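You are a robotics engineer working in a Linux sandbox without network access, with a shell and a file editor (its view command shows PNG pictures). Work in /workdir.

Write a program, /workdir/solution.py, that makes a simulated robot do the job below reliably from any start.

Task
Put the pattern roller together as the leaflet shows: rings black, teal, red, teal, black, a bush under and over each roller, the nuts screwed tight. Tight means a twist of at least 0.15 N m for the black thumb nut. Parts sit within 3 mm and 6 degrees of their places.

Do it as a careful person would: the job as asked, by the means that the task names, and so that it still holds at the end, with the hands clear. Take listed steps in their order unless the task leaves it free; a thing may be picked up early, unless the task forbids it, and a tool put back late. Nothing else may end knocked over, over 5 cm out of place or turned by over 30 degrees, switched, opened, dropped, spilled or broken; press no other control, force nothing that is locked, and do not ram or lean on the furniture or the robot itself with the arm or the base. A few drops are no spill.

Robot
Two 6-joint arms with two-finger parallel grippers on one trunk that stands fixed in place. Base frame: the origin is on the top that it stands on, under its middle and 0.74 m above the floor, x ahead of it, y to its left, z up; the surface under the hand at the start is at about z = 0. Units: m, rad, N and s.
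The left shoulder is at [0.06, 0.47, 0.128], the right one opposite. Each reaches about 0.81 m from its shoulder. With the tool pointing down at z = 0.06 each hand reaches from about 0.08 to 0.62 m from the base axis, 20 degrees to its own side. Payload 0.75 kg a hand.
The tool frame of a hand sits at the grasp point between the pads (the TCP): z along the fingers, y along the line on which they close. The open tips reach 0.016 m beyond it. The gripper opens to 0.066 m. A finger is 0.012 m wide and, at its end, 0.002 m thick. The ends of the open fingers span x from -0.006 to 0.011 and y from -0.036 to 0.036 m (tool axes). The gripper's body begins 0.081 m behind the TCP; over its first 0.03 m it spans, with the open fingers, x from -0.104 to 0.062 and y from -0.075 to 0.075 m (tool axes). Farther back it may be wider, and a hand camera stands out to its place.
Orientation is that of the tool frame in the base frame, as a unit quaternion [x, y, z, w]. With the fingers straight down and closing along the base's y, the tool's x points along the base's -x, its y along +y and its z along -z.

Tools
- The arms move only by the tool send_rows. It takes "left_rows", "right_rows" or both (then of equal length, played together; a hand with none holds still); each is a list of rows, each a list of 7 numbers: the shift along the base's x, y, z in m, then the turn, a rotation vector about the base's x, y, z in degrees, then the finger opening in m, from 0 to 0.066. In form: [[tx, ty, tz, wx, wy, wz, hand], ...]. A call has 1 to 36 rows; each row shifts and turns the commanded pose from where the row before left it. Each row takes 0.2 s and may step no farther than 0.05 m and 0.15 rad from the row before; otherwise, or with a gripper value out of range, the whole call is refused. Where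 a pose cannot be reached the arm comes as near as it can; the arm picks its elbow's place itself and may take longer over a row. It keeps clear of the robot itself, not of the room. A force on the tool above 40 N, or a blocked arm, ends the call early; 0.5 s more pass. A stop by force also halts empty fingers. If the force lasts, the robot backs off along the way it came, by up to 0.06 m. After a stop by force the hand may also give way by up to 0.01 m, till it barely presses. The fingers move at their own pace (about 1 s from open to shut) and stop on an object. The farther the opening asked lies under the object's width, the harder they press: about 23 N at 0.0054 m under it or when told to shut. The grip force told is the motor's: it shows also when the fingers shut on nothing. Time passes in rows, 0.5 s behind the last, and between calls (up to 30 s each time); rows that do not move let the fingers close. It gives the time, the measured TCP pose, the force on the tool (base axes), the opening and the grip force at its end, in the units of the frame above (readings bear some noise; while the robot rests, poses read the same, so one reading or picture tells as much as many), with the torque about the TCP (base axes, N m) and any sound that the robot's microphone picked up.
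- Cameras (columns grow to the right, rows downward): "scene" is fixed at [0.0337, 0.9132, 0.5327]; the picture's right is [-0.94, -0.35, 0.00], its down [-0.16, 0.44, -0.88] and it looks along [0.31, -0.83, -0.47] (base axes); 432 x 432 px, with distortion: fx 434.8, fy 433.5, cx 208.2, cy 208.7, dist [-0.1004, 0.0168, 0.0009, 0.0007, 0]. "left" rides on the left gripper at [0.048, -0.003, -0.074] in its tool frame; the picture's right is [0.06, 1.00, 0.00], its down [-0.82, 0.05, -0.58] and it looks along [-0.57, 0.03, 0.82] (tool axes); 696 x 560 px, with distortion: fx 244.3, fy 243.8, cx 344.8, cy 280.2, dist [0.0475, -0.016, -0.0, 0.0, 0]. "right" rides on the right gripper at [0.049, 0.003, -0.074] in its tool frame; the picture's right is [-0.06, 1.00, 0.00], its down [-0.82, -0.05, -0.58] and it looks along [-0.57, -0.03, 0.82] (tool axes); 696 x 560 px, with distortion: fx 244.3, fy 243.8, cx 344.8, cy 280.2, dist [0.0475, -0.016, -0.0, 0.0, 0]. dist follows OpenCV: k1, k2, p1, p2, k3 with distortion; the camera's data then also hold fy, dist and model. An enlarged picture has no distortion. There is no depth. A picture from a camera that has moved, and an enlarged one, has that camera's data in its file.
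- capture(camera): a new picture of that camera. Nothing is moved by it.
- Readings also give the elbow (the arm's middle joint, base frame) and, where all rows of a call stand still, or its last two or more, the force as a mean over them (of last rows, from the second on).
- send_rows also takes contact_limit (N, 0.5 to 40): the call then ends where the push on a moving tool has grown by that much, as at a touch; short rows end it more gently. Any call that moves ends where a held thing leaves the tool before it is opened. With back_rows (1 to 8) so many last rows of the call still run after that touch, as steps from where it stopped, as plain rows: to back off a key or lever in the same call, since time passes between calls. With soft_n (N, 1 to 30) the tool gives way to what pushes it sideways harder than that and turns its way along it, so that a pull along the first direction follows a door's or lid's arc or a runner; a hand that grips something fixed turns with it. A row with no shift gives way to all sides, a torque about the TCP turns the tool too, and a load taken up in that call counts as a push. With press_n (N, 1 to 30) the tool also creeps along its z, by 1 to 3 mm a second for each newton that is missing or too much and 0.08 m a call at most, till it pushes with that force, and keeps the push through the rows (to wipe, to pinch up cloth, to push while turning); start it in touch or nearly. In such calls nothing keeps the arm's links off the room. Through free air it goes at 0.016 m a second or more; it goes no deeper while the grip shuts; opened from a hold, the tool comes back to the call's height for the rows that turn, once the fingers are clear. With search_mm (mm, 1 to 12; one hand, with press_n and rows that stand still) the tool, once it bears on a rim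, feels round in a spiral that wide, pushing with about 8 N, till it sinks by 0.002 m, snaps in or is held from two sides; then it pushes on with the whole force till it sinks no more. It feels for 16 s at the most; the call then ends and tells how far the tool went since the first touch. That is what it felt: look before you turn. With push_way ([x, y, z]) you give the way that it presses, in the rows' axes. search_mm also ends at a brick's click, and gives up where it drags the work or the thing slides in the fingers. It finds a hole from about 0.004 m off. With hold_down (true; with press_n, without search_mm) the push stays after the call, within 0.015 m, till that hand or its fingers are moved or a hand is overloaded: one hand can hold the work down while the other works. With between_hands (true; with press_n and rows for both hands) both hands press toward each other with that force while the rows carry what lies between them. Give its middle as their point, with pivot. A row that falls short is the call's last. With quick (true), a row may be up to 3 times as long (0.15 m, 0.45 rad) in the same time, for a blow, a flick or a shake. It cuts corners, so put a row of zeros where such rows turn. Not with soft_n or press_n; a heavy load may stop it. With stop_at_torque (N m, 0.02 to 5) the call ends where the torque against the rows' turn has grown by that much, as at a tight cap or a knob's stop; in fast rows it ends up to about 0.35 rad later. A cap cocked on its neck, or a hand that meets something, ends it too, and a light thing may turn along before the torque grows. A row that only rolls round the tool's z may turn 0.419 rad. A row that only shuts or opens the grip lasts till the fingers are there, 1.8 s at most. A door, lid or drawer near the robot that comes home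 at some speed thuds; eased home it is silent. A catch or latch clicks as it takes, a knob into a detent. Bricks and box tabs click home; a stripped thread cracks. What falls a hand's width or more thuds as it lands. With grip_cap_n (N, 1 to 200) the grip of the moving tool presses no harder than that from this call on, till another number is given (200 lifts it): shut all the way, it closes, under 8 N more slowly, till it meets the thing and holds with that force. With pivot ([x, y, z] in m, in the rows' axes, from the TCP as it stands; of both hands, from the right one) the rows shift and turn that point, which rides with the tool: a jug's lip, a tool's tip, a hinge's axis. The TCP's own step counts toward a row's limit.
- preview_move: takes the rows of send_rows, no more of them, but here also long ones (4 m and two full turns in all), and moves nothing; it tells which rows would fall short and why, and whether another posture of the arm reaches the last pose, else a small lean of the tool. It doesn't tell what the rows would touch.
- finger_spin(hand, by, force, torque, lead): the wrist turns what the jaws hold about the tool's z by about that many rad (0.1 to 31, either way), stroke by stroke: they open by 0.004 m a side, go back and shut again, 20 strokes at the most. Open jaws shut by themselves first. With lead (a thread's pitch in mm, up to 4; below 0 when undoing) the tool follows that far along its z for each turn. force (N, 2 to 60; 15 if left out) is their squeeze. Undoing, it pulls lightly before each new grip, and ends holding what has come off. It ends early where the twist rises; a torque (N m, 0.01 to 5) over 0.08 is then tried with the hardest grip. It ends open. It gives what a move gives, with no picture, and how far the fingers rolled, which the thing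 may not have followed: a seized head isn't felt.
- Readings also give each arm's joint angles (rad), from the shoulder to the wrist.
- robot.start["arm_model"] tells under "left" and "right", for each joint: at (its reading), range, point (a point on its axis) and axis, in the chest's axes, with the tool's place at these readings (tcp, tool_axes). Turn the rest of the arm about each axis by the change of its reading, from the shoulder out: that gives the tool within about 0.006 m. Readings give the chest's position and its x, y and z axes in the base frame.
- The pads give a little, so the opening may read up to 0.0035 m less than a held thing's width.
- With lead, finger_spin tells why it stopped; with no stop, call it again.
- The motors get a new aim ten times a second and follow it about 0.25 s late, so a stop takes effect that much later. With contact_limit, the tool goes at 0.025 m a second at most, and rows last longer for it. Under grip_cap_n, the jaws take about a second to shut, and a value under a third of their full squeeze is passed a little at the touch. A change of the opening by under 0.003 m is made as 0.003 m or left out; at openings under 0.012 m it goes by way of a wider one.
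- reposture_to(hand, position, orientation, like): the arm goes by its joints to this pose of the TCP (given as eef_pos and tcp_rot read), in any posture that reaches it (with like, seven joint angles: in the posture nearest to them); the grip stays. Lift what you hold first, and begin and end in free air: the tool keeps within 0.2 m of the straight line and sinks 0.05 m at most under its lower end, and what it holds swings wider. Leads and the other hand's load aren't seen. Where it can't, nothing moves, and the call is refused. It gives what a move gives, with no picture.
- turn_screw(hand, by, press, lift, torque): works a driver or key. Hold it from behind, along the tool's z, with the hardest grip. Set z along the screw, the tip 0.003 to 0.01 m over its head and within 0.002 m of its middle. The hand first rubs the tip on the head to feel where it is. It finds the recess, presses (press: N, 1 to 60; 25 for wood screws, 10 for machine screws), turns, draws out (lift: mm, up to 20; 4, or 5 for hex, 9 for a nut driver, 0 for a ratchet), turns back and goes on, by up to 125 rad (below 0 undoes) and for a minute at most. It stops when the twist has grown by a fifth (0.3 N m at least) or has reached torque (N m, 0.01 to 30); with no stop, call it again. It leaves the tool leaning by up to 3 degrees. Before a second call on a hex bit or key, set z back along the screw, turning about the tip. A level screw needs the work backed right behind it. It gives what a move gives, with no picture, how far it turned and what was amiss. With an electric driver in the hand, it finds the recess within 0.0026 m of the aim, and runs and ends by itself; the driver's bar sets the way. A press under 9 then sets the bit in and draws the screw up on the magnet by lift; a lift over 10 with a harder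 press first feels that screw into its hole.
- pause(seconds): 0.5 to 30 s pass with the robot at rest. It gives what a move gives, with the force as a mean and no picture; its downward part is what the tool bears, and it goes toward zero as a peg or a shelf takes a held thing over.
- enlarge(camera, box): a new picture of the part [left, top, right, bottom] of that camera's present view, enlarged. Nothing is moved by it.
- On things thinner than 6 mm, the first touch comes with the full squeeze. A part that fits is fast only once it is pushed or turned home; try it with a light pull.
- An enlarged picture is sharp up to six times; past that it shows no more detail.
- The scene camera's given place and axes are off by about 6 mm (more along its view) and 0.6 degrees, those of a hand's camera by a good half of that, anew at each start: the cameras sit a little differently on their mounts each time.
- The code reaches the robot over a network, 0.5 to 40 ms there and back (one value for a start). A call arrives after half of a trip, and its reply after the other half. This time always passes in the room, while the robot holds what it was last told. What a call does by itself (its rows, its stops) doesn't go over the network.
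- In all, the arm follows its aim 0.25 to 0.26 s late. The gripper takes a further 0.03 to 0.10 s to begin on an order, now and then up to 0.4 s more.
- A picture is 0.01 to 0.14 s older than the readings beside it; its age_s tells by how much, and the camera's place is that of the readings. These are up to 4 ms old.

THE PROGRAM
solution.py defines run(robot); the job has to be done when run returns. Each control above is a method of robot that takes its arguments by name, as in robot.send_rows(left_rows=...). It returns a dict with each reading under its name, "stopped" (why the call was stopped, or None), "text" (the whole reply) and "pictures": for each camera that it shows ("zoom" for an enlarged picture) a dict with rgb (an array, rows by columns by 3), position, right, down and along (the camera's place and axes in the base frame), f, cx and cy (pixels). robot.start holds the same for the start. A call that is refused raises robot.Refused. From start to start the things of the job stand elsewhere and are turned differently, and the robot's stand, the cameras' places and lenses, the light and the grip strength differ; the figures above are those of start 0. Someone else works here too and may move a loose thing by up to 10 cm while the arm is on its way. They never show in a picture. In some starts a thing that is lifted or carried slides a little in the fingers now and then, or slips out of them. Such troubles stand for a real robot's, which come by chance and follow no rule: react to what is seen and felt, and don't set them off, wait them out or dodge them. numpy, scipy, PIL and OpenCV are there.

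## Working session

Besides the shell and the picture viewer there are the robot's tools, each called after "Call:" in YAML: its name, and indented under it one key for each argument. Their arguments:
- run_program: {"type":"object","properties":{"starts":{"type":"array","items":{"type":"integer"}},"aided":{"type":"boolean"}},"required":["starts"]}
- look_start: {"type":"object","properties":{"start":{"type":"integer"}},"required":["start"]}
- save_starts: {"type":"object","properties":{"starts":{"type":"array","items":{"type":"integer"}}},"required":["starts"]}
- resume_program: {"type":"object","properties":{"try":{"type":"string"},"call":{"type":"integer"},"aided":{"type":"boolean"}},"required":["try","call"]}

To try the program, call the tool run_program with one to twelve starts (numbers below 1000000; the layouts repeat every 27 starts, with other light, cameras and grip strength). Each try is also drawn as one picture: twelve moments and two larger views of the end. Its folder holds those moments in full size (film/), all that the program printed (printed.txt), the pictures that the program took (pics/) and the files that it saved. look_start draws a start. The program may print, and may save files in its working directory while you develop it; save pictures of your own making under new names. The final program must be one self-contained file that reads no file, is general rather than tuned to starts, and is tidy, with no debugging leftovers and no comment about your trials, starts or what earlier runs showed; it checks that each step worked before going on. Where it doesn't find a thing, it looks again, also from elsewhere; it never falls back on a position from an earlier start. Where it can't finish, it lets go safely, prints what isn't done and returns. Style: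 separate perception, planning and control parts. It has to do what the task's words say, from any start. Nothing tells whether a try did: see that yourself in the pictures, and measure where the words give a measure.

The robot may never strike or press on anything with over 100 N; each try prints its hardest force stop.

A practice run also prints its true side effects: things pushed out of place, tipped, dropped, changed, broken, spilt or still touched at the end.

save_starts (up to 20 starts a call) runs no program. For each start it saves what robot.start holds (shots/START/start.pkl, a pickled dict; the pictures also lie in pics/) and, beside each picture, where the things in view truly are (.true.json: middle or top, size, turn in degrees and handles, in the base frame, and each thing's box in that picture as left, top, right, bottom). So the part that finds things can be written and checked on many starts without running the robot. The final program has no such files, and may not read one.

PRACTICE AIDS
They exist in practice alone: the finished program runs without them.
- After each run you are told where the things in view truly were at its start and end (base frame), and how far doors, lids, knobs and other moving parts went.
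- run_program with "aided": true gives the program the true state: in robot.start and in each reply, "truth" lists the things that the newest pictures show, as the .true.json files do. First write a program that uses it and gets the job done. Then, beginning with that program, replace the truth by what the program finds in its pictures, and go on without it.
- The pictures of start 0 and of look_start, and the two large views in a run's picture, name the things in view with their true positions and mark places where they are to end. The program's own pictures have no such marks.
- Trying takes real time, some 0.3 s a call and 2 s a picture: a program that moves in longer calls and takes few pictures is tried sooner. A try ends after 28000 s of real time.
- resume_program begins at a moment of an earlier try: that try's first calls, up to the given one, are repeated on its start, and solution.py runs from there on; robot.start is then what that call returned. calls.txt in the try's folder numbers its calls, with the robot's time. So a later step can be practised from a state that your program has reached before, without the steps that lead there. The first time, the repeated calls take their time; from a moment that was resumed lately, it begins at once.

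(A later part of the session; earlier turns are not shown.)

```bash
cd /workdir; cat src/60_job.py
```

```text
# ======================================================================================
# Control: the two arms at the bench
# ======================================================================================

class Workplace:
    """Moves the arms about among the things and keeps the map of them up to date."""

    FIRST_LOOKS = [(0.33, 0.16, 0), (0.28, 0.08, 40), (0.36, 0.1, -40), (0.25, 0.25, -30)]
    TOUR = [((-0.05, 0.14, 0.24), -40, 0), ((0.02, 0.16, 0.22), 40, -10), ((-0.03, 0.06, 0.22), -90, 15), ((0.08, 0.2, 0.2), 90, -10)]
    SPOTS = np.array([(x, y, 0.03) for x in np.arange(-0.22, 0.25, 0.04) for y in np.arange(-0.5, 0.48, 0.04)
                      if LEAFLET.distance(np.array([x, y, 0.03])) > 0.01 and JIG.distance(np.array([x, y, 0.03])) > 0.01])

    def __init__(self, robot):
        self.link, self.scene = Link(robot), Scene()
        self.hands = [Hand(self.link, side) for side in ("left", "right")]
        self.parked = set()

    def other(self, hand):
        return self.hands[hand is self.hands[0]]

    def park_posture(self, hand):
        return hand.chain.solve(pose((0.25, math.copysign(0.44, hand.chain.shoulder[1]), 0.28), DOWN))

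    def other_arm(self, hand):
        """The other arm where it waits while this one works."""
        return arm_solids(self.other(hand).model, self.park_posture(self.other(hand)))

    def space(self, hand, opening=0.0):
        load = load_clusters(hand.load.shape, hand.load.T) if hand.load else ()
        return Space(hand.model, self.scene.solids() + self.other_arm(hand), max(opening, hand.width), load)

    def travel(self, hand, goal, opening=None):
        self.park(self.other(hand))
        self.parked.discard(hand)
        if opening is not None and abs(opening - hand.opening) > 2 * MM and self.space(hand, opening).room([hand.q])[0] > 5 * MM:
            hand.grip(opening)
        hand.swing_to(self.space(hand).route(hand.q, goal))
        if opening is not None and abs(opening - hand.opening) > 2 * MM:
            hand.grip(opening)

    def park(self, hand):
        if hand not in self.parked:
            hand.swing_to(self.space(hand).route(hand.q, self.park_posture(hand)))
            self.parked.add(hand)

    def look(self, hand, points=None, **options):
        view = hand.look(points, **options)
        view.screens = self.other_arm(hand) + trunk_solids(hand.model)
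        if hand.load:
            view.screens += [Placed(solid, hand.model.tool(view.q)) for solid in hand.load.solids]
        return view

    def look_round(self, hand, others=()):
        """Takes a whole picture, and corrects the arm's model and the map by it."""
        view, held = self.look(hand), [hand.load] if hand.load else []
        if register(view, self.scene.screens(view, bench=False)):
            self.scene.review(view)
            for shape in KIT:
                if self.scene.lacking(shape, held) > 0:
                    self.scene.discover(view, shape, others)
            self.scene.tidy(held)
        return view

    def get_bearings(self):
        """Finds the bench with each hand's camera, learns how the arms truly move, and maps the parts."""
        for hand in self.hands:
            hand.swing_to([self.park_posture(hand)], WIDE_OPEN)
            self.parked.add(hand)
        views = []
        for hand in self.hands:
            own = self.find_bench_with(hand)
            side = math.copysign(1, hand.chain.shoulder[1])
            for (x, y, z), yaw, pitch in self.TOUR:
                hand.swing_to([hand.posture(pose((x, side * (y + 0.04) - 0.04, z), tool_axes(side * yaw * DEG, pitch * DEG)))])
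                own.append(hand.look())
                register(own[-1])
            for view in self.sweep(hand, Hand.look, own):
                register(view)
            hand.model.mount = find_mount(own, hand.told_mount)
            hand.model.restart(hand.model.stand)
            views += [view for view in own if register(view)]
            hand.swing_to([self.park_posture(hand)])
        for view in views:
            view.screens = self.other_arm(view.hand) + trunk_solids(view.hand.model)
        for shape, view in itertools.product(KIT, views):
            self.scene.discover(view, shape, [other for other in views if other is not view])

    def find_bench_with(self, hand):
        side, views = math.copysign(1, hand.chain.shoulder[1]), [hand.first_view]
        for x, y, yaw in self.FIRST_LOOKS:
            hand.swing_to([hand.posture(pose((x, side * y, 0.24), tool_axes(side * yaw * DEG)))])
            views.append(hand.look())
            hand.model.mount = find_mount(views, hand.told_mount)
            views[-1].T = hand.model.camera(views[-1].q)
            bench = find_bench(views[-1])
            if bench:
                hand.model.restart(inverse(pose(bench.T[:3, 3] * (1, 1, 0), about_z(math.atan2(bench.T[1, 0], bench.T[0, 0])))))
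                register(views[-1])
                return views[-1:]
        raise Trouble("the bench with the cage wasn't found")

    def sweep(self, hand, look, views):
        """Looks over a hand's side of the bench till all of it has been seen twice. Yields each new view."""
        side = math.copysign(1, hand.chain.shoulder[1])
        spots = self.SPOTS[side * (self.SPOTS[:, 1] + 0.04) > -0.05]
        seen = sum((well_seen(view, spots) for view in views), np.zeros(len(spots)))
        for _ in range(8):
            wanted = np.array([1, 0.3, 0])[np.minimum(seen, 2).astype(int)]
            space = Space(hand.model, self.scene.solids(), WIDE_OPEN)
            q, clear = survey_posture(space, hand.q, spots, wanted, self.scene.screens(), hand.lens)
            if q is None or wanted @ clear < 2.5:
                return
            hand.swing_to(space.route(hand.q, q), WIDE_OPEN)
            seen += clear
            views.append(look(hand))
            yield views[-1]

    def search(self, shape, hands):
        """Looks over the bench again until a part of this shape turns up."""
        for hand in hands:
            self.travel(hand, self.park_posture(hand), WIDE_OPEN)
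            views = []
            for _ in self.sweep(hand, lambda hand: self.look_round(hand, views), views):
                if self.scene.trusted(shape):
                    return
        raise Trouble(f"no {shape.name} was found")

    def examine(self, hand, part):
        """Looks at a part from near by, and from another side if its attitude is in doubt."""
        shape, eyes, fits = part.shape, [], []
        for _ in range(3):
            distance = 0.05 + 0.35 * np.ptp(shape.corners, axis=0).max()
            screens = self.scene.screens(without=part)
            self.travel(hand, viewpoint(self.space(hand, WIDE_OPEN), hand.q, part.points, screens, distance, eyes), WIDE_OPEN)
            self.look_round(hand)
            if part.merit == 0:
                break
            view = self.look(hand, part.points, finest=shape.finest)
            eyes.append(view.eye)
            screens = self.scene.screens(view, part)
            if fits:
                fits = [(earlier, fit_part([view], shape, earlier.T, 2 * MM, screens, tip=0.08)) for earlier in fits[:6]]
                fits = sorted((fit._replace(score=(fit.score + earlier.score) / 2) for earlier, fit in fits), key=lambda fit: -worth(fit))
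            else:
                fits = [fit_part([view], shape, part.T, 4 * MM, screens)]
                if shape not in (HANDLE, PLATE):
                    fits += fit_any_attitude(view, shape, view.project(fits[0].T[:3, 3]), screens, 12, 3 * MM)
                fits = sorted((fit for fit in fits if is_at_rest(shape, fit.T)), key=lambda fit: -worth(fit))
            note("examine", shape.name, [(round(fit.score, 2), round(tilt_of(shape, fit.T) / DEG)) for fit in fits[:5]], fits and fits[0].T[:3, 3] / MM)
            if fits and worth(fits[0]) > 0.5 and (len(eyes) > 1 or (shape is not NUT and worth(fits[0]) > 0.65)):
                part.T, part.merit = fits[0].T, worth(fits[0])
                return
        part.merit = 0.0
        raise Trouble(f"the {shape.name} isn't where it was")

    def measure_load(self, hand, view=None):
        """Finds how the part lies in the fingers."""
        part = hand.load
        if hand.width < 0.6 * part.shape.width or hand.width < 0.6 * hand.held_width:
            hand.load = None
            raise Trouble(f"the {part.shape.name} has slipped out of the fingers")
        view = view or self.look(hand, apply(hand.tool, part.points), finest=part.shape.finest)
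        fit = fit_held(view, part.shape, part.T)
        note("held", round(fit.score, 2), fit.count, gap(part.T, fit.T)[:3] / MM, gap(part.T, fit.T)[3:] / DEG)
        if worth(fit) < 0.3:
            raise Trouble(f"the {part.shape.name} can't be made out in the fingers")
        part.T = fit.T

    def take(self, hand, part, pick):
        """Goes to a part, looks once more, grips it and lifts it."""
        to_tool = inverse(pick.hold.held)
        part.T = part.T @ pick.symmetry
        T = part.T @ to_tool
        self.travel(hand, hand.posture(shifted(T, -pick.back * T[:3, 2])), pick.opening)
        view = self.look(hand, part.points, finest=part.shape.finest)
        fit = fit_part([view], part.shape, part.T, 2.5 * MM, self.scene.screens(view, part), 1 * MM, tip=0.02)
        note("before", round(fit.score, 2), fit.count, gap(part.T, fit.T)[:3] / MM, gap(part.T, fit.T)[3:] / DEG)
        if worth(fit) < 0.4:
            raise Trouble(f"the {part.shape.name} isn't where it was")
        part.T = fit.T
        T = part.T @ to_tool
        hand.settle(shifted(T, -pick.back * T[:3, 2]), 1 * MM, T[:3, 2], PAD)
        hand.slide(T)
        note("at part", (T[:3, :3].T @ gap(T, hand.tool)[:3]) / MM)
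        hand.held_width = hand.grip(0)
        note("grip", hand.width / MM, hand.reading("finger_force"))
        if abs(hand.width - pick.hold.width) > 6 * MM:
            hand.grip(pick.opening)
            hand.slide(shifted(T, -pick.back * T[:3, 2]))
            raise Trouble(f"the fingers missed the {part.shape.name}")
        self.scene.loose.remove(part)
        way_up = part.T[:3, 2] * np.sign(part.T[2, 2]) if lift_of(part) > 0.03 else EZ
        lifted = shifted(T, lift_of(part) * way_up)
        hand.load, part.T = part, shifted(inverse(hand.tool) @ part.T, 0)
        part.T[1, 3] = pick.hold.held[1, 3]
        hand.slide(lifted)
        self.measure_load(hand)

    def plan_put(self, hand, seat):
        hold = Hold(hand.load.T, hand.width, 0.0)
        return plan_put(hand.model, self.scene.solids() + self.other_arm(hand), hold, seat, hand.q, slack=0.02)

    def let_go(self, hand, T, rise, parts):
        """Opens the fingers, notes the part among these and goes straight up to so far above T."""
        part, hand.load = hand.load, None
        part.T = hand.tool @ part.T
        parts.append(part)
        hand.grip(hand.width + LET_GO + 2 * MM)
        hand.slide(shifted(T, rise * EZ))
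        note("left", gap(shifted(T, rise * EZ), hand.tool)[:3] / MM)
        return part

    def put_down(self, hand, seats):
        """Puts the held part on the first of these seats on the board that the arm can manage."""
        for seat in seats:
            put = self.plan_put(hand, seat)
            if put:
                self.travel(hand, hand.posture(shifted(put.pose @ inverse(hand.load.T), seat.hover * EZ)))
                self.look_round(hand)
                self.measure_load(hand)
                T = put.pose @ inverse(hand.load.T)
                hand.settle(shifted(T, seat.hover * EZ), 3 * MM)
                hand.slide(T)
                part = self.let_go(hand, T, seat.hover, self.scene.loose)
                part.T = resting(part.shape, put.pose[:3, 3], put.pose[:3, :3] if tilt_of(part.shape, put.pose) > 0.6 else np.eye(3))
                return
        raise Trouble(f"there is nowhere to put the {hand.load.shape.name} down")


# ======================================================================================
# The job
# ======================================================================================

def stacked(stud, bottom, *shapes):
    levels = bottom + np.cumsum([0] + [shape.height for shape in shapes])
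    return [(shape, stud, level) for shape, level in zip(shapes, levels)]


ROLLER_BOTTOM, ROLLER_TOP = CAGE_FLOOR + BUSH.height, CAGE_FLOOR + BUSH.height + FOAM.height
STEPS = [(BUSH, END_ROD, CAGE_FLOOR), (BUSH, MIDDLE_ROD, CAGE_FLOOR),
         *stacked(END_ROD, ROLLER_BOTTOM, BLACK_RING, TEAL_RING, RED_RING, TEAL_RING, BLACK_RING),
         (FOAM, MIDDLE_ROD, ROLLER_BOTTOM), (BUSH, END_ROD, ROLLER_TOP), (BUSH, MIDDLE_ROD, ROLLER_TOP),
         (HANDLE, POST, CAGE_FLOOR), (PLATE, MIDDLE_ROD, SHOULDER),
         *[(NUT, stud, SHOULDER + PLATE.height) for stud in (POST, END_ROD, MIDDLE_ROD)]]
WRIST_END, FINGERTIPS = 2.8, 16 * MM * EZ
STUD_NAMES = {END_ROD: "end rod", MIDDLE_ROD: "middle rod", POST: "square post"}


class Job(Workplace):
    def plan(self, hand, part, seat):
        choice = [SPINNING_HOLD] if part.shape is NUT and seat.stud is not None else None
        return plan_transfer(hand.model, self.scene, self.other_arm(hand), part, seat, hand.q, choice)

    def best_plan(self, part, seat):
        plans = [(self.plan(hand, part, seat), hand) for hand in self.hands]
        return min((plan for plan in plans if plan[0]), key=lambda plan: plan[0].cost + 0.15 * (plan[1] in self.parked), default=None)

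    def nearest_hands(self, place):
        return sorted(self.hands, key=lambda hand: norm(hand.model.links(hand.q)[0] - place))

    def fetch(self, shape, seat):
        """Takes a part so that it can go on its seat, setting it down elsewhere first if need be. Returns the hand."""
        for _ in range(4):
            if not self.scene.trusted(shape):
                self.search(shape, self.nearest_hands(next((part.place for part in self.scene.loose if part.shape is shape), EY)))
            options = [(part, self.best_plan(part, seat)) for part in self.scene.trusted(shape)]
            part, plan = min(options, key=lambda option: option[0].failures + 0.6 * (option[1] is None)
                             + 2 * max(0.0, 0.65 - option[0].merit) + norm(option[0].place))
            part.failures += 1
            self.examine(plan[1] if plan else self.nearest_hands(part.place)[0], part)
            plan = self.best_plan(part, seat)
            if plan:
                note("plan", plan[1].side, round(plan[0].cost, 2), plan[0].hold.held[:3, 2], plan[0].opening, plan[0].back)
                self.take(plan[1], part, plan[0])
                return plan[1]
            self.restage(part, seat)
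        raise Trouble(f"no {shape.name} could be taken the right way")

    def restage(self, part, seat):
        """Moves a part to where it can be taken the right way, or at least turns it a step toward upright."""
        upright, lying = [(0, 0.0), (20, 0.7), (-20, 0.7)], [(90, 0.0), (-90, 0.0)]
        stages = [(lying, False)] if part.shape is HANDLE else [(upright, True), (upright, False), (lying, False)]
        for (tilts, last), hand in itertools.product(stages, self.nearest_hands(part.place)):
            spots = free_spots(self.scene, part, [each.model for each in (self.hands if last else [hand])])
            seats = [board_seat(part.shape, spot, tilts) for spot in spots if not last or self.can_finish_from(part, spot, seat)]
            for k, stage in enumerate(seats[:3]):
                pick = self.plan(hand, part, stage)
                if pick:
                    note("restage", hand.side, tilts[0], last, stage.poses[0][0][:3, 3] / MM, round(pick.cost, 2), pick.hold.held[:3, 2])
                    self.take(hand, part, pick)
                    self.put_down(hand, seats[k:])
                    part.failures = -1
                    return
        raise Trouble(f"the {part.shape.name} can't be gripped where it lies")

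    def can_finish_from(self, part, spot, seat):
        was, part.T = part.T, resting(part.shape, spot, np.eye(3))
        plan = self.best_plan(part, seat)
        part.T = was
        return plan is not None

    def line_up(self, hand, seat):
        """Brings the held part over its stud by sight. Returns the tool's pose at the seat, and the put."""
        part, put = hand.load, self.plan_put(hand, seat)
        if put is None:
            raise Trouble(f"the {part.shape.name} is held so that it can't go on")
        over = shifted(put.pose @ inverse(part.T), seat.hover * EZ)
        self.travel(hand, inspection_posture(self.space(hand), over, seat.stud, part.solids, hand.lens))
        self.look_round(hand)
        tip = np.array([(0, seat.stud, z) for z in (SHOULDER - 0.01, TIP)])
        view = self.look(hand, np.vstack([tip, apply(hand.tool, part.points)]), finest=0.8 * part.shape.finest)
        self.measure_load(hand, view)
        view.screens = [Placed(solid, hand.model.tool(view.q)) for solid in part.solids]
        cage = fit_cage(view, self.scene.screens(view, bench=False))
        note("cage", round(cage.score, 2), cage.count, (apply(cage.T, tip[1]) - tip[1]) / MM, turn_vector(cage.T[:3, :3]) / DEG)
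        if worth(cage) < 0.3:
            raise Trouble("the stud can't be made out")
        T = cage.T @ put.pose @ inverse(part.T)
        off = hand.settle(shifted(T, seat.hover * EZ), 0.5 * MM, point=apply(part.T, -part.shape.height / 2 * EZ))
        note("settled", off / MM, gap(shifted(T, seat.hover * EZ), hand.tool)[3:] / DEG)
        return T, put

    def feel_down(self, hand, T):
        """Lowers the tool to T; where the part catches, rubs it in. Tells whether it got there."""
        for attempt in range(7):
            if attempt:
                hand.rub(shifted(T, (short - 4.5 * MM) * EZ), (2.2 + 0.3 * attempt) * MM, np.array([0, 90]) * DEG + 0.6 * attempt)
            hand.slide(T, 4 * MM)
            note("down", gap(T, hand.tool)[:3] / MM, hand.reading("wrist_force"))
            short = hand.tool[2, 3] - T[2, 3]
            if short < 4.5 * MM:
                return True
        return False

    def thread_on(self, hand, seat):
        T, put = self.line_up(hand, seat)
        past_tip = seat.hover - 16 * MM
        for rise in [past_tip] * int(past_tip > seat.entered + 4 * MM) + [seat.entered]:
            if not self.feel_down(hand, shifted(T, rise * EZ)):
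                hand.slide(shifted(T, (seat.hover + 6 * MM) * EZ))
                raise Trouble(f"the {hand.load.shape.name} didn't go on")
        if put.release < seat.entered:
            hand.slide(shifted(T, put.release * EZ), 10 * MM)
            short = hand.tool[2, 3] - T[2, 3] - put.release
            if short > 3 * MM:
                hand.slide(shifted(T, (put.release - min(short, 8 * MM)) * EZ))
            note("seat", short / MM, gap(shifted(T, put.release * EZ), hand.tool)[:3] / MM, hand.reading("wrist_force"), put.release / MM)
        part = self.let_go(hand, T, seat.hover, self.scene.mounted)
        part.T = put.pose
        self.check_seated(hand, part)

    def check_seated(self, hand, part):
        view = self.look(hand, part.points, finest=part.shape.finest)
        fit = fit_part([view], part.shape, part.T, 2.5 * MM, self.scene.screens(view, part), tip=0.03)
        note("seated", round(fit.score, 2), fit.count, gap(part.T, fit.T)[:3] / MM, gap(part.T, fit.T)[3:] / DEG)

    def screw_on(self, hand, seat):
        T, put = self.line_up(hand, seat)
        part, foot = hand.load, apply(T @ hand.load.T, -NUT.height / 2 * EZ)
        for _ in range(3):
            hand.move([None] * 2); note("still", (apply(hand.tool @ part.T, -NUT.height / 2 * EZ) - foot) / MM)
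        hand.slide(shifted(T, 2 * MM * EZ), 3 * MM)
        note("on stud", (apply(hand.tool @ part.T, -NUT.height / 2 * EZ) - foot) / MM, hand.reading("wrist_force"), hand.q[5])
        twist = hand.roll(WRIST_END, 0.25)
        note("started", (apply(hand.tool @ part.T, -NUT.height / 2 * EZ) - foot) / MM, twist)
        hand.load, part.T = None, put.pose
        self.scene.mounted.append(part)
        self.tighten(hand, foot)
        hand.grip(NUT.width + LET_GO, grip_cap_n=200)
        hand.trim(0.5)
        hand.slide(shifted(hand.tool, 0.025 * EZ))
        self.check_seated(hand, part)

    def tighten(self, hand, foot):
        """Turns a nut stroke by stroke, with a grip that slips before the thread can be harmed."""
        target, friction, tight = foot + 4 * MM * EZ, [], 0
        for stroke in range(13):
            hand.grip(NUT.width + LET_GO)
            off = target - apply(hand.tool, FINGERTIPS)
            friction.append(hand.roll(-WRIST_END if not tight else WRIST_END - 1.5, shift=0.6 * off))
            back = target - apply(hand.tool, FINGERTIPS)
            hand.grip(0, grip_cap_n=16)
            width = hand.width
            twist = hand.roll(WRIST_END, 0.41 if not tight else 0.2, 0.3 * back) - np.mean(friction)
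            note("stroke", stroke, off / MM, back / MM, (target - apply(hand.tool, FINGERTIPS)) / MM, "twist", twist, friction[-1], width / MM, hand.width / MM, hand.reading("finger_force"))
            tight = tight + 1 if twist > 0.22 else 0
            if tight == 2:
                return

    def do_step(self, shape, stud, bottom):
        seat = stud_seat(shape, stud, bottom)
        for _ in range(6):
            try:
                hand = next((hand for hand in self.hands if hand.load), None) or self.fetch(shape, seat)
                return self.screw_on(hand, seat) if shape is NUT else self.thread_on(hand, seat)
            except Trouble as trouble:
                print(f"{shape.name}, {STUD_NAMES[stud]}: {trouble}")
        raise Trouble(f"the {shape.name} isn't on the {STUD_NAMES[stud]}")

    def do(self, steps):
        for step in steps:
            note("==", step[0].name, STUD_NAMES[step[1]])
            self.do_step(*step)
```

```bash
cd /workdir; cat src/20_fit.py src/25_shapes.py
```

```text
# ======================================================================================
# Perception: fitting a shape's edges to a picture
# ======================================================================================

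# A cue weighs the log colours so that the sum is higher inside an edge than outside it.
ANY = (0, 0, 0)
LIGHT, DARK = (0.3, 0.4, 0.3), (-0.3, -0.4, -0.3)
BLUE, TEAL, RED, YELLOW, WHITE = (-1, 0, 1), (-1, 1, 0), (1, -1, 0), (0.7, 0.7, -1.4), (-0.2, 0, 1.2)


def edge_rows(X, along, outward, cue):
    """Edge samples as rows of point, direction, way out of the shape, and cue."""
    n = len(X)
    return np.hstack([X] + [np.broadcast_to(np.asarray(v, float), (n, 3)) for v in (along, outward, cue)])


def line(a, b, outward, cue, step):
    a, b = np.asarray(a, float), np.asarray(b, float)
    n = max(2, int(norm(b - a) / step))
    return edge_rows(a + np.outer((np.arange(n) + 0.5) / n, b - a), unit(b - a), outward, cue)


def arc(centre, radius, cue, step, start=0.0, sweep=2 * math.pi):
    n = max(int(2.5 * sweep), int(radius * sweep / step), 1)
    a = start + (np.arange(n) + 0.5) / n * sweep
    out = np.c_[np.cos(a), np.sin(a), 0 * a]
    return edge_rows(centre + radius * out, np.c_[-out[:, 1], out[:, 0], 0 * a], out, cue)


def facing(eye, x, y, radius):
    """Bearing of the eye from an upright cylinder, and half the angle of wall that it sees."""
    d = math.hypot(eye[0] - x, eye[1] - y)
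    return math.atan2(eye[1] - y, eye[0] - x), math.acos(min(1.0, radius / max(d, 1e-9)))


def limbs(eye, radius, z0, z1, cue, step, x=0.0, y=0.0):
    """The two outlines of an upright cylinder's wall."""
    bearing, half = facing(eye, x, y, radius)
    rows = [np.zeros((0, 12))]
    for side in (-1, 1) if half > 0.05 else ():
        out = np.array([math.cos(bearing + side * half), math.sin(bearing + side * half), 0])
        foot = np.array([x, y, 0]) + radius * out
        rows.append(line(foot + z0 * EZ, foot + z1 * EZ, out, cue, step))
    return np.vstack(rows)


def box_edges(eye, box, cue, step, crease=ANY):
    """The outline of a box, and the creases between the faces that the eye sees."""
    rows = [np.zeros((0, 12))]
    for i in range(3):
        j, k = (i + 1) % 3, (i + 2) % 3
        for sj, sk in itertools.product((-1, 1), repeat=2):
            seen = [s * (eye[m] - box.centre[m]) > box.half[m] for m, s in ((j, sj), (k, sk))]
            if not any(seen) or (all(seen) and crease is None):
                continue
            out = np.zeros(3)
            out[[j, k]] = sj, sk
            middle, reach = box.centre + out * box.half, np.eye(3)[i] * box.half
            rows.append(line(middle - reach, middle + reach, out, crease if all(seen) else cue, step))
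    return np.vstack(rows)


def revolved(profile, count=36):
    """Points on the circles (radius, z) of a body of revolution."""
    a = np.linspace(0, 2 * math.pi, count, endpoint=False)
    return np.vstack([np.c_[radius * np.cos(a), radius * np.sin(a), z + 0 * a] for radius, z in profile])


def silhouette(eye, points, cue, step):
    """The outline of the convex hull of points."""
    seen = (points - eye) @ swing(EZ, points.mean(0) - eye)
    flat = seen[:, :2] / np.maximum(seen[:, 2:], 1e-3) * seen[:, 2].mean()
    order = cv2.convexHull(np.float32(flat / MM), returnPoints=False)[:, 0]
    order = np.r_[order, order[0]]
    length = np.r_[0, np.cumsum(np.linalg.norm(np.diff(flat[order], axis=0), axis=1))]
    at = np.linspace(0, length[-1], max(16, int(length[-1] / step)), endpoint=False)
    X = np.stack([np.interp(at, length, column) for column in points[order].T], 1)
    along = unit(np.roll(X, -1, 0) - np.roll(X, 1, 0))
    outward = unit(np.cross(along, X - eye))
    return edge_rows(X, along, outward * np.sign(((X - X.mean(0)) * outward).sum(1, keepdims=True)), cue)


def square(half, z, cue, step):
    corners = [(half * x, half * y, z) for x, y in ((-1, -1), (1, -1), (1, 1), (-1, 1))]
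    return np.vstack([line(corners[i - 1], corners[i], out, cue, step) for i, out in enumerate((-EX, -EY, EX, EY))])


def stadium(half_length, radius, z, cue, step):
    """Outline of a plate with round ends that lies along y."""
    rows = [line((s * radius, -half_length, z), (s * radius, half_length, z), s * EX, cue, step) for s in (-1, 1)]
    rows += [arc(np.array([0, s * half_length, z]), radius, cue, step, (1 - s) * math.pi / 2, math.pi) for s in (-1, 1)]
    return np.vstack(rows)


def in_the_way(eye, points, solids):
    """The solids that may stand between the eye and these points."""
    if not len(solids) or not len(points):
        return []
    middle = points.mean(0)
    ray, hubs = middle - eye, np.array([solid.centre for solid in solids]) - eye
    along = np.clip(hubs @ ray / (ray @ ray), 0, 1)
    apart = np.linalg.norm(hubs - along[:, None] * ray, axis=1) - np.linalg.norm(points - middle, axis=1).max()
    return [solid for solid, distance in zip(solids, apart) if distance < solid.reach + 3 * MM]


def hidden(eye, points, solids):
    """Which of these points the solids hide from the eye."""
    found = np.zeros(len(points), bool)
    for solid in in_the_way(eye, points, solids):
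        found |= solid.blocks(eye, points, 2 * MM)
    return found


class View:
    """A picture with its lens and its camera's pose (x right, y down, z ahead)."""

    def __init__(self, picture, T=None):
        self.rgb = np.ascontiguousarray(picture["rgb"][..., :3])
        self.focal = np.array([picture["f"], picture.get("fy", picture["f"])], float)
        self.middle = np.array([picture["cx"], picture["cy"]], float)
        self.bend = np.array(picture.get("dist", (0, 0))[:2], float)
        self.size = np.array(self.rgb.shape[1::-1])
        axes = np.c_[picture["right"], picture["down"], picture["along"]]
        self.told = pose(picture["position"], Rotation.from_matrix(axes).as_matrix())
        self.T = self.told if T is None else T
        self.log = np.log(cv2.GaussianBlur(self.rgb.astype(np.float32), (0, 0), 0.8) + 14)
        self.free, self.screens, self.trust_cues = np.ones(self.rgb.shape[:2], np.uint8), [], True

    @property
    def eye(self):
        return self.T[:3, 3]

    def project(self, X):
        v = (X - self.eye) @ self.T[:3, :3]
        x = v[..., :2] / np.maximum(v[..., 2:], 1e-4)
        r2 = np.minimum((x * x).sum(-1, keepdims=True), 4.0)
        return x * (1 + self.bend[0] * r2 + self.bend[1] * r2 * r2) * self.focal + self.middle

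    def ray(self, uv):
        x = bent = (np.asarray(uv, float) - self.middle) / self.focal
        for _ in range(5):
            r2 = (x * x).sum(-1, keepdims=True)
            x = bent / (1 + self.bend[0] * r2 + self.bend[1] * r2 * r2)
        return unit(np.concatenate([x, np.ones_like(x[..., :1])], -1)) @ self.T[:3, :3].T

    def on_level(self, uv, z):
        d = self.ray(uv)
        return self.eye + d * (z - self.eye[2]) / np.minimum(d[..., 2:], -1e-3)

    def pixel_size(self, X):
        return max(float((X - self.eye) @ self.T[:3, 2]), 0.02) / self.focal[0]

    def shows(self, uv, margin=3):
        """Which pixels lie in the picture and aren't covered by the hand."""
        inside = ((uv >= margin) & (uv < self.size - margin)).all(-1)
        at = np.clip(uv, 0, self.size - 1).astype(int)
        return inside & (self.free[at[..., 1], at[..., 0]] > 0)

    def sample(self, uv):
        uv = uv.astype(np.float32)
        return cv2.remap(self.log, uv[..., 0], uv[..., 1], cv2.INTER_LINEAR, borderMode=cv2.BORDER_REPLICATE)


class Sighting:
    """A shape's visible edge samples in one view, each with the likeliest picture edges near it."""

    def __init__(self, view, shape, T, reach, screens):
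        eye = apply(inverse(T), view.eye)
        rows = shape.edges(eye, shape.spacing * view.pixel_size(T[:3, 3]))
        X = apply(T, rows[:, :3])
        uv = view.project(X)
        keep = view.shows(uv)
        rows, X, uv = rows[keep], X[keep], uv[keep]
        keep = np.ones(len(X), bool)
        for solid in shape.solids:
            keep &= ~solid.blocks(eye, rows[:, :3], -0.25 * MM)
        short = X + unit(view.eye - X) * 3 * MM
        for solid in in_the_way(view.eye, X, screens):
            keep &= ~solid.blocks(view.eye, short, 0.7 * MM)
        rows, X, uv = rows[keep], X[keep], uv[keep]
        along = unit(view.project(X + 1e-4 * rows[:, 3:6] @ T[:3, :3].T) - uv)
        normal = np.c_[along[:, 1], -along[:, 0]]
        outward = view.project(X + 1e-4 * rows[:, 6:9] @ T[:3, :3].T) - uv
        normal *= np.where((normal * outward).sum(1) < 0, -1, 1)[:, None]
        self.view, self.points, self.uv, self.normal = view, rows[:, :3], uv, normal
        self.offset, self.strength = np.zeros((2, 0, 3))
        if len(X):
            self.offset, self.strength = self.search(along, rows[:, 9:] * view.trust_cues, reach, shape.contrast)

    def search(self, along, cue, reach, contrast):
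        steps = np.arange(-reach - 2, reach + 3.0)
        track = self.uv[:, None] + steps[:, None] * self.normal[:, None]
        colour = sum(self.view.sample(track + t * along[:, None]) for t in (-1.5, 0, 1.5)) / 3
        drop = colour[:, :-2] - colour[:, 2:]
        slope = np.where(cue.any(1)[:, None], np.einsum("nmc,nc->nm", drop, cue), 0.6 * np.linalg.norm(drop, axis=2))
        before, at, after = slope[:, :-2], slope[:, 1:-1], slope[:, 2:]
        peak = (at >= before) & (at > after) & (at > 0.25 * contrast) & self.view.shows(track[:, 2:-2], 1)
        strength = np.where(peak, at * at / (at * at + contrast * contrast), 0)
        strength *= np.sqrt(np.maximum(at, 0) / np.maximum(np.where(peak, at, 0).max(1, keepdims=True), 1e-6)).clip(0, 1)
        offset = steps[2:-2] + 0.5 * (before - after) / np.minimum(before - 2 * at + after, -1e-6)
        best = np.argsort(-strength * (1 - 0.3 * (steps[2:-2] / reach) ** 2), axis=1)[:, :3]
        return np.take_along_axis(np.where(peak, offset, 0), best, 1), np.take_along_axis(strength, best, 1)

    def match(self, T, tolerance):
        """How far each sample is from its picture edge with the shape at T, and the weight of that."""
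        moved = ((self.view.project(apply(T, self.points)) - self.uv) * self.normal).sum(1)
        miss = self.offset - moved[:, None]
        weight = self.strength / (1 + (miss / tolerance) ** 2) ** 2
        best = weight.argmax(1)[:, None]
        return np.take_along_axis(miss, best, 1)[:, 0], np.take_along_axis(weight, best, 1)[:, 0]

    def slopes(self, T, pivot):
        X = apply(T, self.points)
        uv = self.view.project(X)
        by_shift = np.stack([((self.view.project(X + 1e-5 * e) - uv) * self.normal).sum(1) for e in np.eye(3)], 1) * 1e5
        return np.hstack([by_shift, np.cross(X - pivot, by_shift)])


# score: mean support of the visible edge samples; information: about the pivot, without the prior
Fit = namedtuple("Fit", "T score count information")


def fit_shape(views, shape, T, prior, reaches, screens=(), expected=None, pivot=None):
    """Refines a shape's pose, searching for its edges ever closer (reaches, in pixels)."""
    expected = T if expected is None else expected
    anchor = np.zeros(3) if pivot is None else apply(inverse(expected), pivot)
    information, sightings = np.zeros((6, 6)), []
    for reach in reaches:
        sightings = [s for s in (Sighting(v, shape, T, int(reach), screens) for v in views) if len(s.points)]
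        if sum(len(s.points) for s in sightings) < 8:
            return Fit(T, 0.0, 0, np.zeros((6, 6)))
        slopes = np.vstack([s.slopes(T, apply(T, anchor)) for s in sightings])
        for tolerance in np.maximum(reach * np.array([0.8, 0.55, 0.4, 0.3]), 1.0):
            miss, weight = np.hstack([s.match(T, tolerance) for s in sightings])
            weighted = slopes.T * weight / tolerance ** 2
            information = weighted @ slopes
            pull = np.r_[apply(expected, anchor) - apply(T, anchor), gap(T, expected)[3:]]
            T = nudged(T, np.linalg.solve(information + prior, weighted @ miss + prior @ pull), apply(T, anchor))
    if not sightings:
        return Fit(T, 0.0, 0, information)
    weight = np.hstack([s.match(T, 2.0)[1] for s in sightings])
    return Fit(T, float(weight.mean()), len(weight), information)


# ======================================================================================
# Perception: what the things look like
# ======================================================================================
# The world frame has its origin on the table under the cage's middle rod, with y toward the end rod.

PITCH = 53.25 * MM
BOARD_TOP, JIG_TOP, CAGE_FLOOR, SHOULDER, TIP = 14 * MM, 36 * MM, 41 * MM, 156 * MM, 168 * MM
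END_ROD, MIDDLE_ROD, POST = PITCH, 0.0, -PITCH
BOARD = Box((-0.145, -0.44, 0), (0.185, 0.40, BOARD_TOP))
JIG = Box((-0.036, -0.09, BOARD_TOP), (0.036, 0.09, JIG_TOP))
SQUARE_POST = Box((-5.65 * MM, POST - 5.65 * MM, CAGE_FLOOR), (5.65 * MM, POST + 5.65 * MM, SHOULDER))
RODS = [Cylinder(4 * MM, CAGE_FLOOR, SHOULDER, 0, y) for y in (END_ROD, MIDDLE_ROD)]
STUDS = [Cylinder(3 * MM, SHOULDER, TIP, 0, y) for y in (END_ROD, MIDDLE_ROD, POST)]
POSTS = [SQUARE_POST, *RODS, *STUDS]
HANDLE_PEG = Box((-0.072, -0.2635, BOARD_TOP), (-0.058, -0.2495, 0.055))
FIXTURES = [JIG, Box((-0.02, -0.073, JIG_TOP), (0.02, 0.073, CAGE_FLOOR)), HANDLE_PEG,
            *[Box((0.096, y - 5 * MM, 0), (0.153, y + 5 * MM, 0.026)) for y in (-0.0345, 0.0345)]]
FLOORS = [Box((-0.6, -1.5, -0.5), (0.5, 1.5, 0)), BOARD]
LEAFLET = Placed(Box((0, -0.235, 0), (0.3, 0.215, 0.32)), pose((0.2, 0, 0), about_y(29.5 * DEG)))
SURROUNDINGS = [Box((0.39, -1.5, 0), (0.9, 1.5, 1)), Box((0.21, -0.235, 0), (0.5, 0.215, 0.02)), LEAFLET,
                Box((-0.04, -0.56, 0), (0.08, -0.5, 0.035)), Box((-0.3, -1.2, 0), (0.4, -0.56, 0.1)),
                Box((-0.3, 0.58, 0), (0.4, 1.2, 0.1))]
PLATE_STORE = np.array([0.125, 0, 28.5 * MM])
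WORK_AREA = Box((-0.26, -0.54, -1), (0.3, 0.54, 1))


def slab_outline(eye, z0, z1, cue, step):
    """Outline of a side plate that lies between two levels."""
    near, far = (z1, z0) if eye[2] > (z0 + z1) / 2 else (z0, z1)
    rows = stadium(PITCH, 19.8 * MM, near, cue, step)
    rows[((eye - rows[:, :3]) * rows[:, 6:9]).sum(1) > 0, 2] = far
    return rows


class Bench:
    """The board with the jig and the cage in it."""

    spacing, contrast = 7, 0.1
    solids = [JIG, SQUARE_POST, *RODS]

    def __init__(self, board=True, cage=True):
        self.board, self.cage = board, cage

    def edges(self, eye, step):
        rows = [slab_outline(eye, JIG_TOP + 1 * MM, CAGE_FLOOR, BLUE, 0.7 * step)]
        if self.board:
            corners = [BOARD.centre + BOARD.half * (x, y, 1) for x, y in ((-1, -1), (1, -1), (1, 1), (-1, 1))]
            rows += [line(corners[i - 1], corners[i], out, LIGHT, 1.5 * step) for i, out in enumerate((-EX, -EY, EX, EY))]
        if self.cage:
            rows += [box_edges(eye, JIG, YELLOW, step, None), box_edges(eye, SQUARE_POST, ANY, step, None)]
            rows += [limbs(eye, 4 * MM, CAGE_FLOOR, SHOULDER, ANY, step, 0, y) for y in (END_ROD, MIDDLE_ROD)]
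        return np.vstack(rows)


class Cage:
    """The cage seen from near by, with its studs."""

    spacing, contrast = 7, 0.1
    solids = [SQUARE_POST, *RODS, *[Cylinder(2.8 * MM, SHOULDER, TIP - 1 * MM, 0, y) for y in (END_ROD, MIDDLE_ROD, POST)]]

    def edges(self, eye, step):
        rows = [slab_outline(eye, JIG_TOP + 1 * MM, CAGE_FLOOR, BLUE, 1.5 * step), box_edges(eye, SQUARE_POST, ANY, 2 * step, None)]
        rows += [limbs(eye, 4 * MM, CAGE_FLOOR, SHOULDER - 1 * MM, ANY, 2 * step, 0, y) for y in (END_ROD, MIDDLE_ROD)]
        for y in (END_ROD, MIDDLE_ROD, POST):
            bearing, half = facing(eye, 0, y, 3 * MM)
            rows += [limbs(eye, 2.9 * MM, SHOULDER + 1 * MM, TIP - 1 * MM, ANY, step / 2, 0, y),
                     arc(np.array([0, y, TIP]), 2 * MM, ANY, step / 2),
                     arc(np.array([0, y, TIP - 1 * MM]), 2.9 * MM, ANY, step / 2, bearing + half, 2 * math.pi - 2 * half)]
        return np.vstack(rows)


class Fingers:
    """The two fingers in the tool frame. Their corners are given as x, y beyond the pad, z in mm."""

    spacing, contrast, solids = 5, 0.15, []
    TIP_NEAR, TIP_FAR, TIP_OUT = (8.15, -0.1, 16), (-1.74, -0.1, 16), (8.15, 1.6, 16)
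    ROOT_FAR, ROOT_OUT = (-20.7, 5.17, -35), (16.1, 19.7, -25)
    BLADE = [TIP_NEAR, TIP_FAR, TIP_OUT, ROOT_OUT, ROOT_FAR, (-28, 7, -55), (16, 7, -45)]
    BASE = [ROOT_OUT, (19, 31, -36), (27, 33, -46), (28, 42, -66), (28, 7, -66), (-28, 7, -55), (-28, 7, -78), (-28, 42, -78)]

    def __init__(self, opening):
        self.opening = opening

    def corners(self, corners, side):
        return (np.array(corners) * MM + EY * self.opening / 2) * (1, side, 1)

    def edges(self, eye, step):
        rows = []
        for side in (-1, 1):
            near, far, out, root_far, root_out = self.corners(
                [self.TIP_NEAR, self.TIP_FAR, self.TIP_OUT, self.ROOT_FAR, self.ROOT_OUT], side)
            rows += [line(0.9 * near + 0.1 * far, 0.9 * far + 0.1 * near, -side * EY, DARK, 1 * MM),
                     line(0.97 * far + 0.03 * root_far, root_far, -side * EY, DARK, 1.8 * MM),
                     line(0.95 * out + 0.05 * root_out, root_out, EX, DARK, 1.5 * MM)]
        return np.vstack(rows)

    def mask(self, view, tool):
        """Marks what the hand hides in a picture of its own camera."""
        rail = np.array([(x, y, z) for x in (-0.03, 0.033) for y in (-0.078, 0.078) for z in (-0.080, -0.11)])
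        bodies = [self.corners(body, side) for body in (self.BLADE, self.BASE) for side in (-1, 1)]
        for corners in bodies + [rail]:
            mix = np.linspace(0, 1, 9)[:, None, None, None]
            X = apply(tool, (mix * corners[:, None] + (1 - mix) * corners[None]).reshape(-1, 3))
            X = X[(X - view.eye) @ view.T[:3, 2] > 4 * MM]
            if len(X) > 2:
                outline = cv2.convexHull(np.clip(view.project(X), -4000, 4000).astype(np.int32))
                cv2.fillConvexPoly(view.free, outline, 0)
        view.free = cv2.erode(view.free, np.ones((3 + 2 * int(view.focal[0] / 160),) * 2, np.uint8))


class Round:
    """A cylindrical part with a bore along z. Like every part, it has its origin in the middle of the bore."""

    spacing, contrast, finest, bore, reversible = 4, 0.1, 0.17 * MM, 4.5 * MM, True

    def __init__(self, name, radius, height, cue, relief=0.0):
        self.name, self.cue = name, cue
        self.radius, self.height, self.relief = radius * MM, height * MM, relief * MM
        self.width = 2 * (self.radius + self.relief)
        self.solids = [Cylinder(self.radius, -self.height / 2, self.height / 2)]
        self.hull = [Cylinder(self.width / 2, -self.height / 2, self.height / 2)]
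        self.corners = revolved([(self.width / 2, -self.height / 2), (self.width / 2, self.height / 2)])

    def edges(self, eye, step):
        bearing, half = facing(eye, 0, 0, self.radius)
        rows = [] if self.relief else [limbs(eye, self.radius, -self.height / 2, self.height / 2, self.cue, step)]
        for way in (-1, 1):
            face = way * self.height / 2 * EZ
            if eye[2] * way > self.height / 2:
                rows += [arc(face, self.radius, self.cue, step, bearing + half, 2 * math.pi - 2 * half),
                         arc(face, self.radius, ANY, step, bearing - half, 2 * half), arc(face, self.bore, ANY, step / 2)]
            elif half > 0.05:
                rows.append(arc(face, self.radius, self.cue, step * (3 if self.relief else 1), bearing - half, 2 * half))
                rows[-1][:, 8] = way
        return np.vstack(rows or [np.zeros((0, 12))])


class Ribbed(Round):
    """A ring with two ribs round it."""

    RIB = (1.7 * MM, 4.65 * MM)

    def __init__(self, *arguments, **options):
        super().__init__(*arguments, **options)
        profile = [(self.radius, self.height / 2), (self.width / 2, self.RIB[1])]
        self.outline = revolved([(radius, way * z) for radius, z in profile for way in (-1, 1)], 72)

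    def edges(self, eye, step):
        way, (bearing, half) = math.copysign(1, eye[2]), facing(eye, 0, 0, self.radius)
        rows = [silhouette(eye, self.outline, self.cue, step)]
        if abs(eye[2]) > self.height:
            rows += [arc(way * self.height / 2 * EZ, self.bore, ANY, step / 2)]
            rows += [arc(way * z * EZ, radius, cue, 2 * step, bearing - 0.7 * half, 1.4 * half)
                     for z, radius, cue in ((self.RIB[1], self.radius, DARK), (self.RIB[0], self.width / 2, LIGHT)) if half > 0.05]
        return np.vstack(rows)


class Nut:
    """A knurled base with a blind bore, under a dome."""

    name, cue, spacing, contrast, finest, reversible = "thumb nut", DARK, 3, 0.1, 0.33 * MM, False
    height, width, bore = 20 * MM, 24.4 * MM, 3.25 * MM
    corners = revolved(np.array([(11.75, -10), (11.75, 0.2), (8.6, 4.6), (6.9, 7.5), (4.5, 9.3), (1, 10)]) * MM)
    solids, hull = [], [Cylinder(12.2 * MM, -10 * MM, 1 * MM), Cylinder(8.5 * MM, 1 * MM, 10 * MM)]

    def edges(self, eye, step):
        aside = unit(cross(EZ, eye)) * (11.75 + min(0.55, norm(unit(eye)[:2]))) * MM
        ridges = [side * aside + z * EZ for side in (-1, 1) for z in (-9 * MM, -0.5 * MM)]
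        rows = [silhouette(eye, np.vstack([self.corners, ridges]), DARK, step)]
        if eye[2] < -self.height:
            rows.append(arc(-self.height / 2 * EZ, self.bore, ANY, step / 2))
        return np.vstack(rows)


class Handle:
    """A square sleeve with a wooden grip along -y."""

    name, cue, spacing, contrast, finest, reversible = "handle", DARK, 5, 0.1, 0.25 * MM, True
    height, width, bore = 115 * MM, 24 * MM, 6.85 * MM
    SLEEVE = Box(np.array([-11.65, -11.65, -57.2]) * MM, np.array([11.65, 11.65, 57.2]) * MM)
    ALONG_GRIP = pose(R=turn(EX * math.pi / 2))
    GRIP = apply(ALONG_GRIP, revolved(np.array([(9, 30), (12.3, 38), (13.2, 60), (14.1, 85), (13.6, 110), (12.1, 130), (9, 134)]) * MM))
    solids = [SLEEVE, Placed(Cylinder(12 * MM, 38 * MM, 130 * MM), ALONG_GRIP), Placed(Cylinder(8.8 * MM, 0, 38 * MM), ALONG_GRIP)]
    hull = [SLEEVE, Placed(Cylinder(14 * MM, 34 * MM, 134 * MM), ALONG_GRIP), solids[2]]
    corners = np.vstack([SLEEVE.surface(1), GRIP])

    def edges(self, eye, step):
        rows = [box_edges(eye, self.SLEEVE, DARK, step, None), silhouette(eye, self.GRIP, YELLOW, step)]
        rows[1] = rows[1][rows[1][:, 1] < -33 * MM]
        if abs(eye[2]) > self.height / 2:
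            rows.append(square(self.bore, math.copysign(self.SLEEVE.half[2], eye[2]), DARK, step))
        return np.vstack(rows)


class SidePlate:
    """A flat bar along y, with a hole for each stud."""

    name, cue, spacing, contrast, finest, reversible = "side plate", BLUE, 5, 0.1, 0.2 * MM, True
    height, width, bore = 5 * MM, 39.6 * MM, 3.7 * MM
    solids = hull = [Box((-width / 2, -PITCH, -height / 2), (width / 2, PITCH, height / 2)),
                     Cylinder(width / 2, -height / 2, height / 2, 0, PITCH), Cylinder(width / 2, -height / 2, height / 2, 0, -PITCH)]
    corners = np.vstack([solid.surface(5 * MM) for solid in hull[1:]])

    def edges(self, eye, step):
        face = math.copysign(self.height / 2, eye[2])
        holes = [arc(np.array([0, y, face]), self.bore, ANY, step / 2) for y in (-PITCH, 0, PITCH)]
        return np.vstack([slab_outline(eye, -self.height / 2, self.height / 2, BLUE, step), *holes])


BUSH, FOAM = Round("white bush", 11, 9, WHITE), Round("foam roller", 24.4, 96, YELLOW)
BLACK_RING = Ribbed("black ring", 25.7, 13, DARK, relief=1.35)
TEAL_RING, RED_RING = Round("teal ring", 26, 17, TEAL, relief=1.3), Round("red ring", 26, 36, RED, relief=1.3)
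NUT, HANDLE, PLATE = Nut(), Handle(), SidePlate()
KIT = {FOAM: 1, RED_RING: 1, TEAL_RING: 2, PLATE: 1, HANDLE: 1, BLACK_RING: 2, BUSH: 4, NUT: 3}
```

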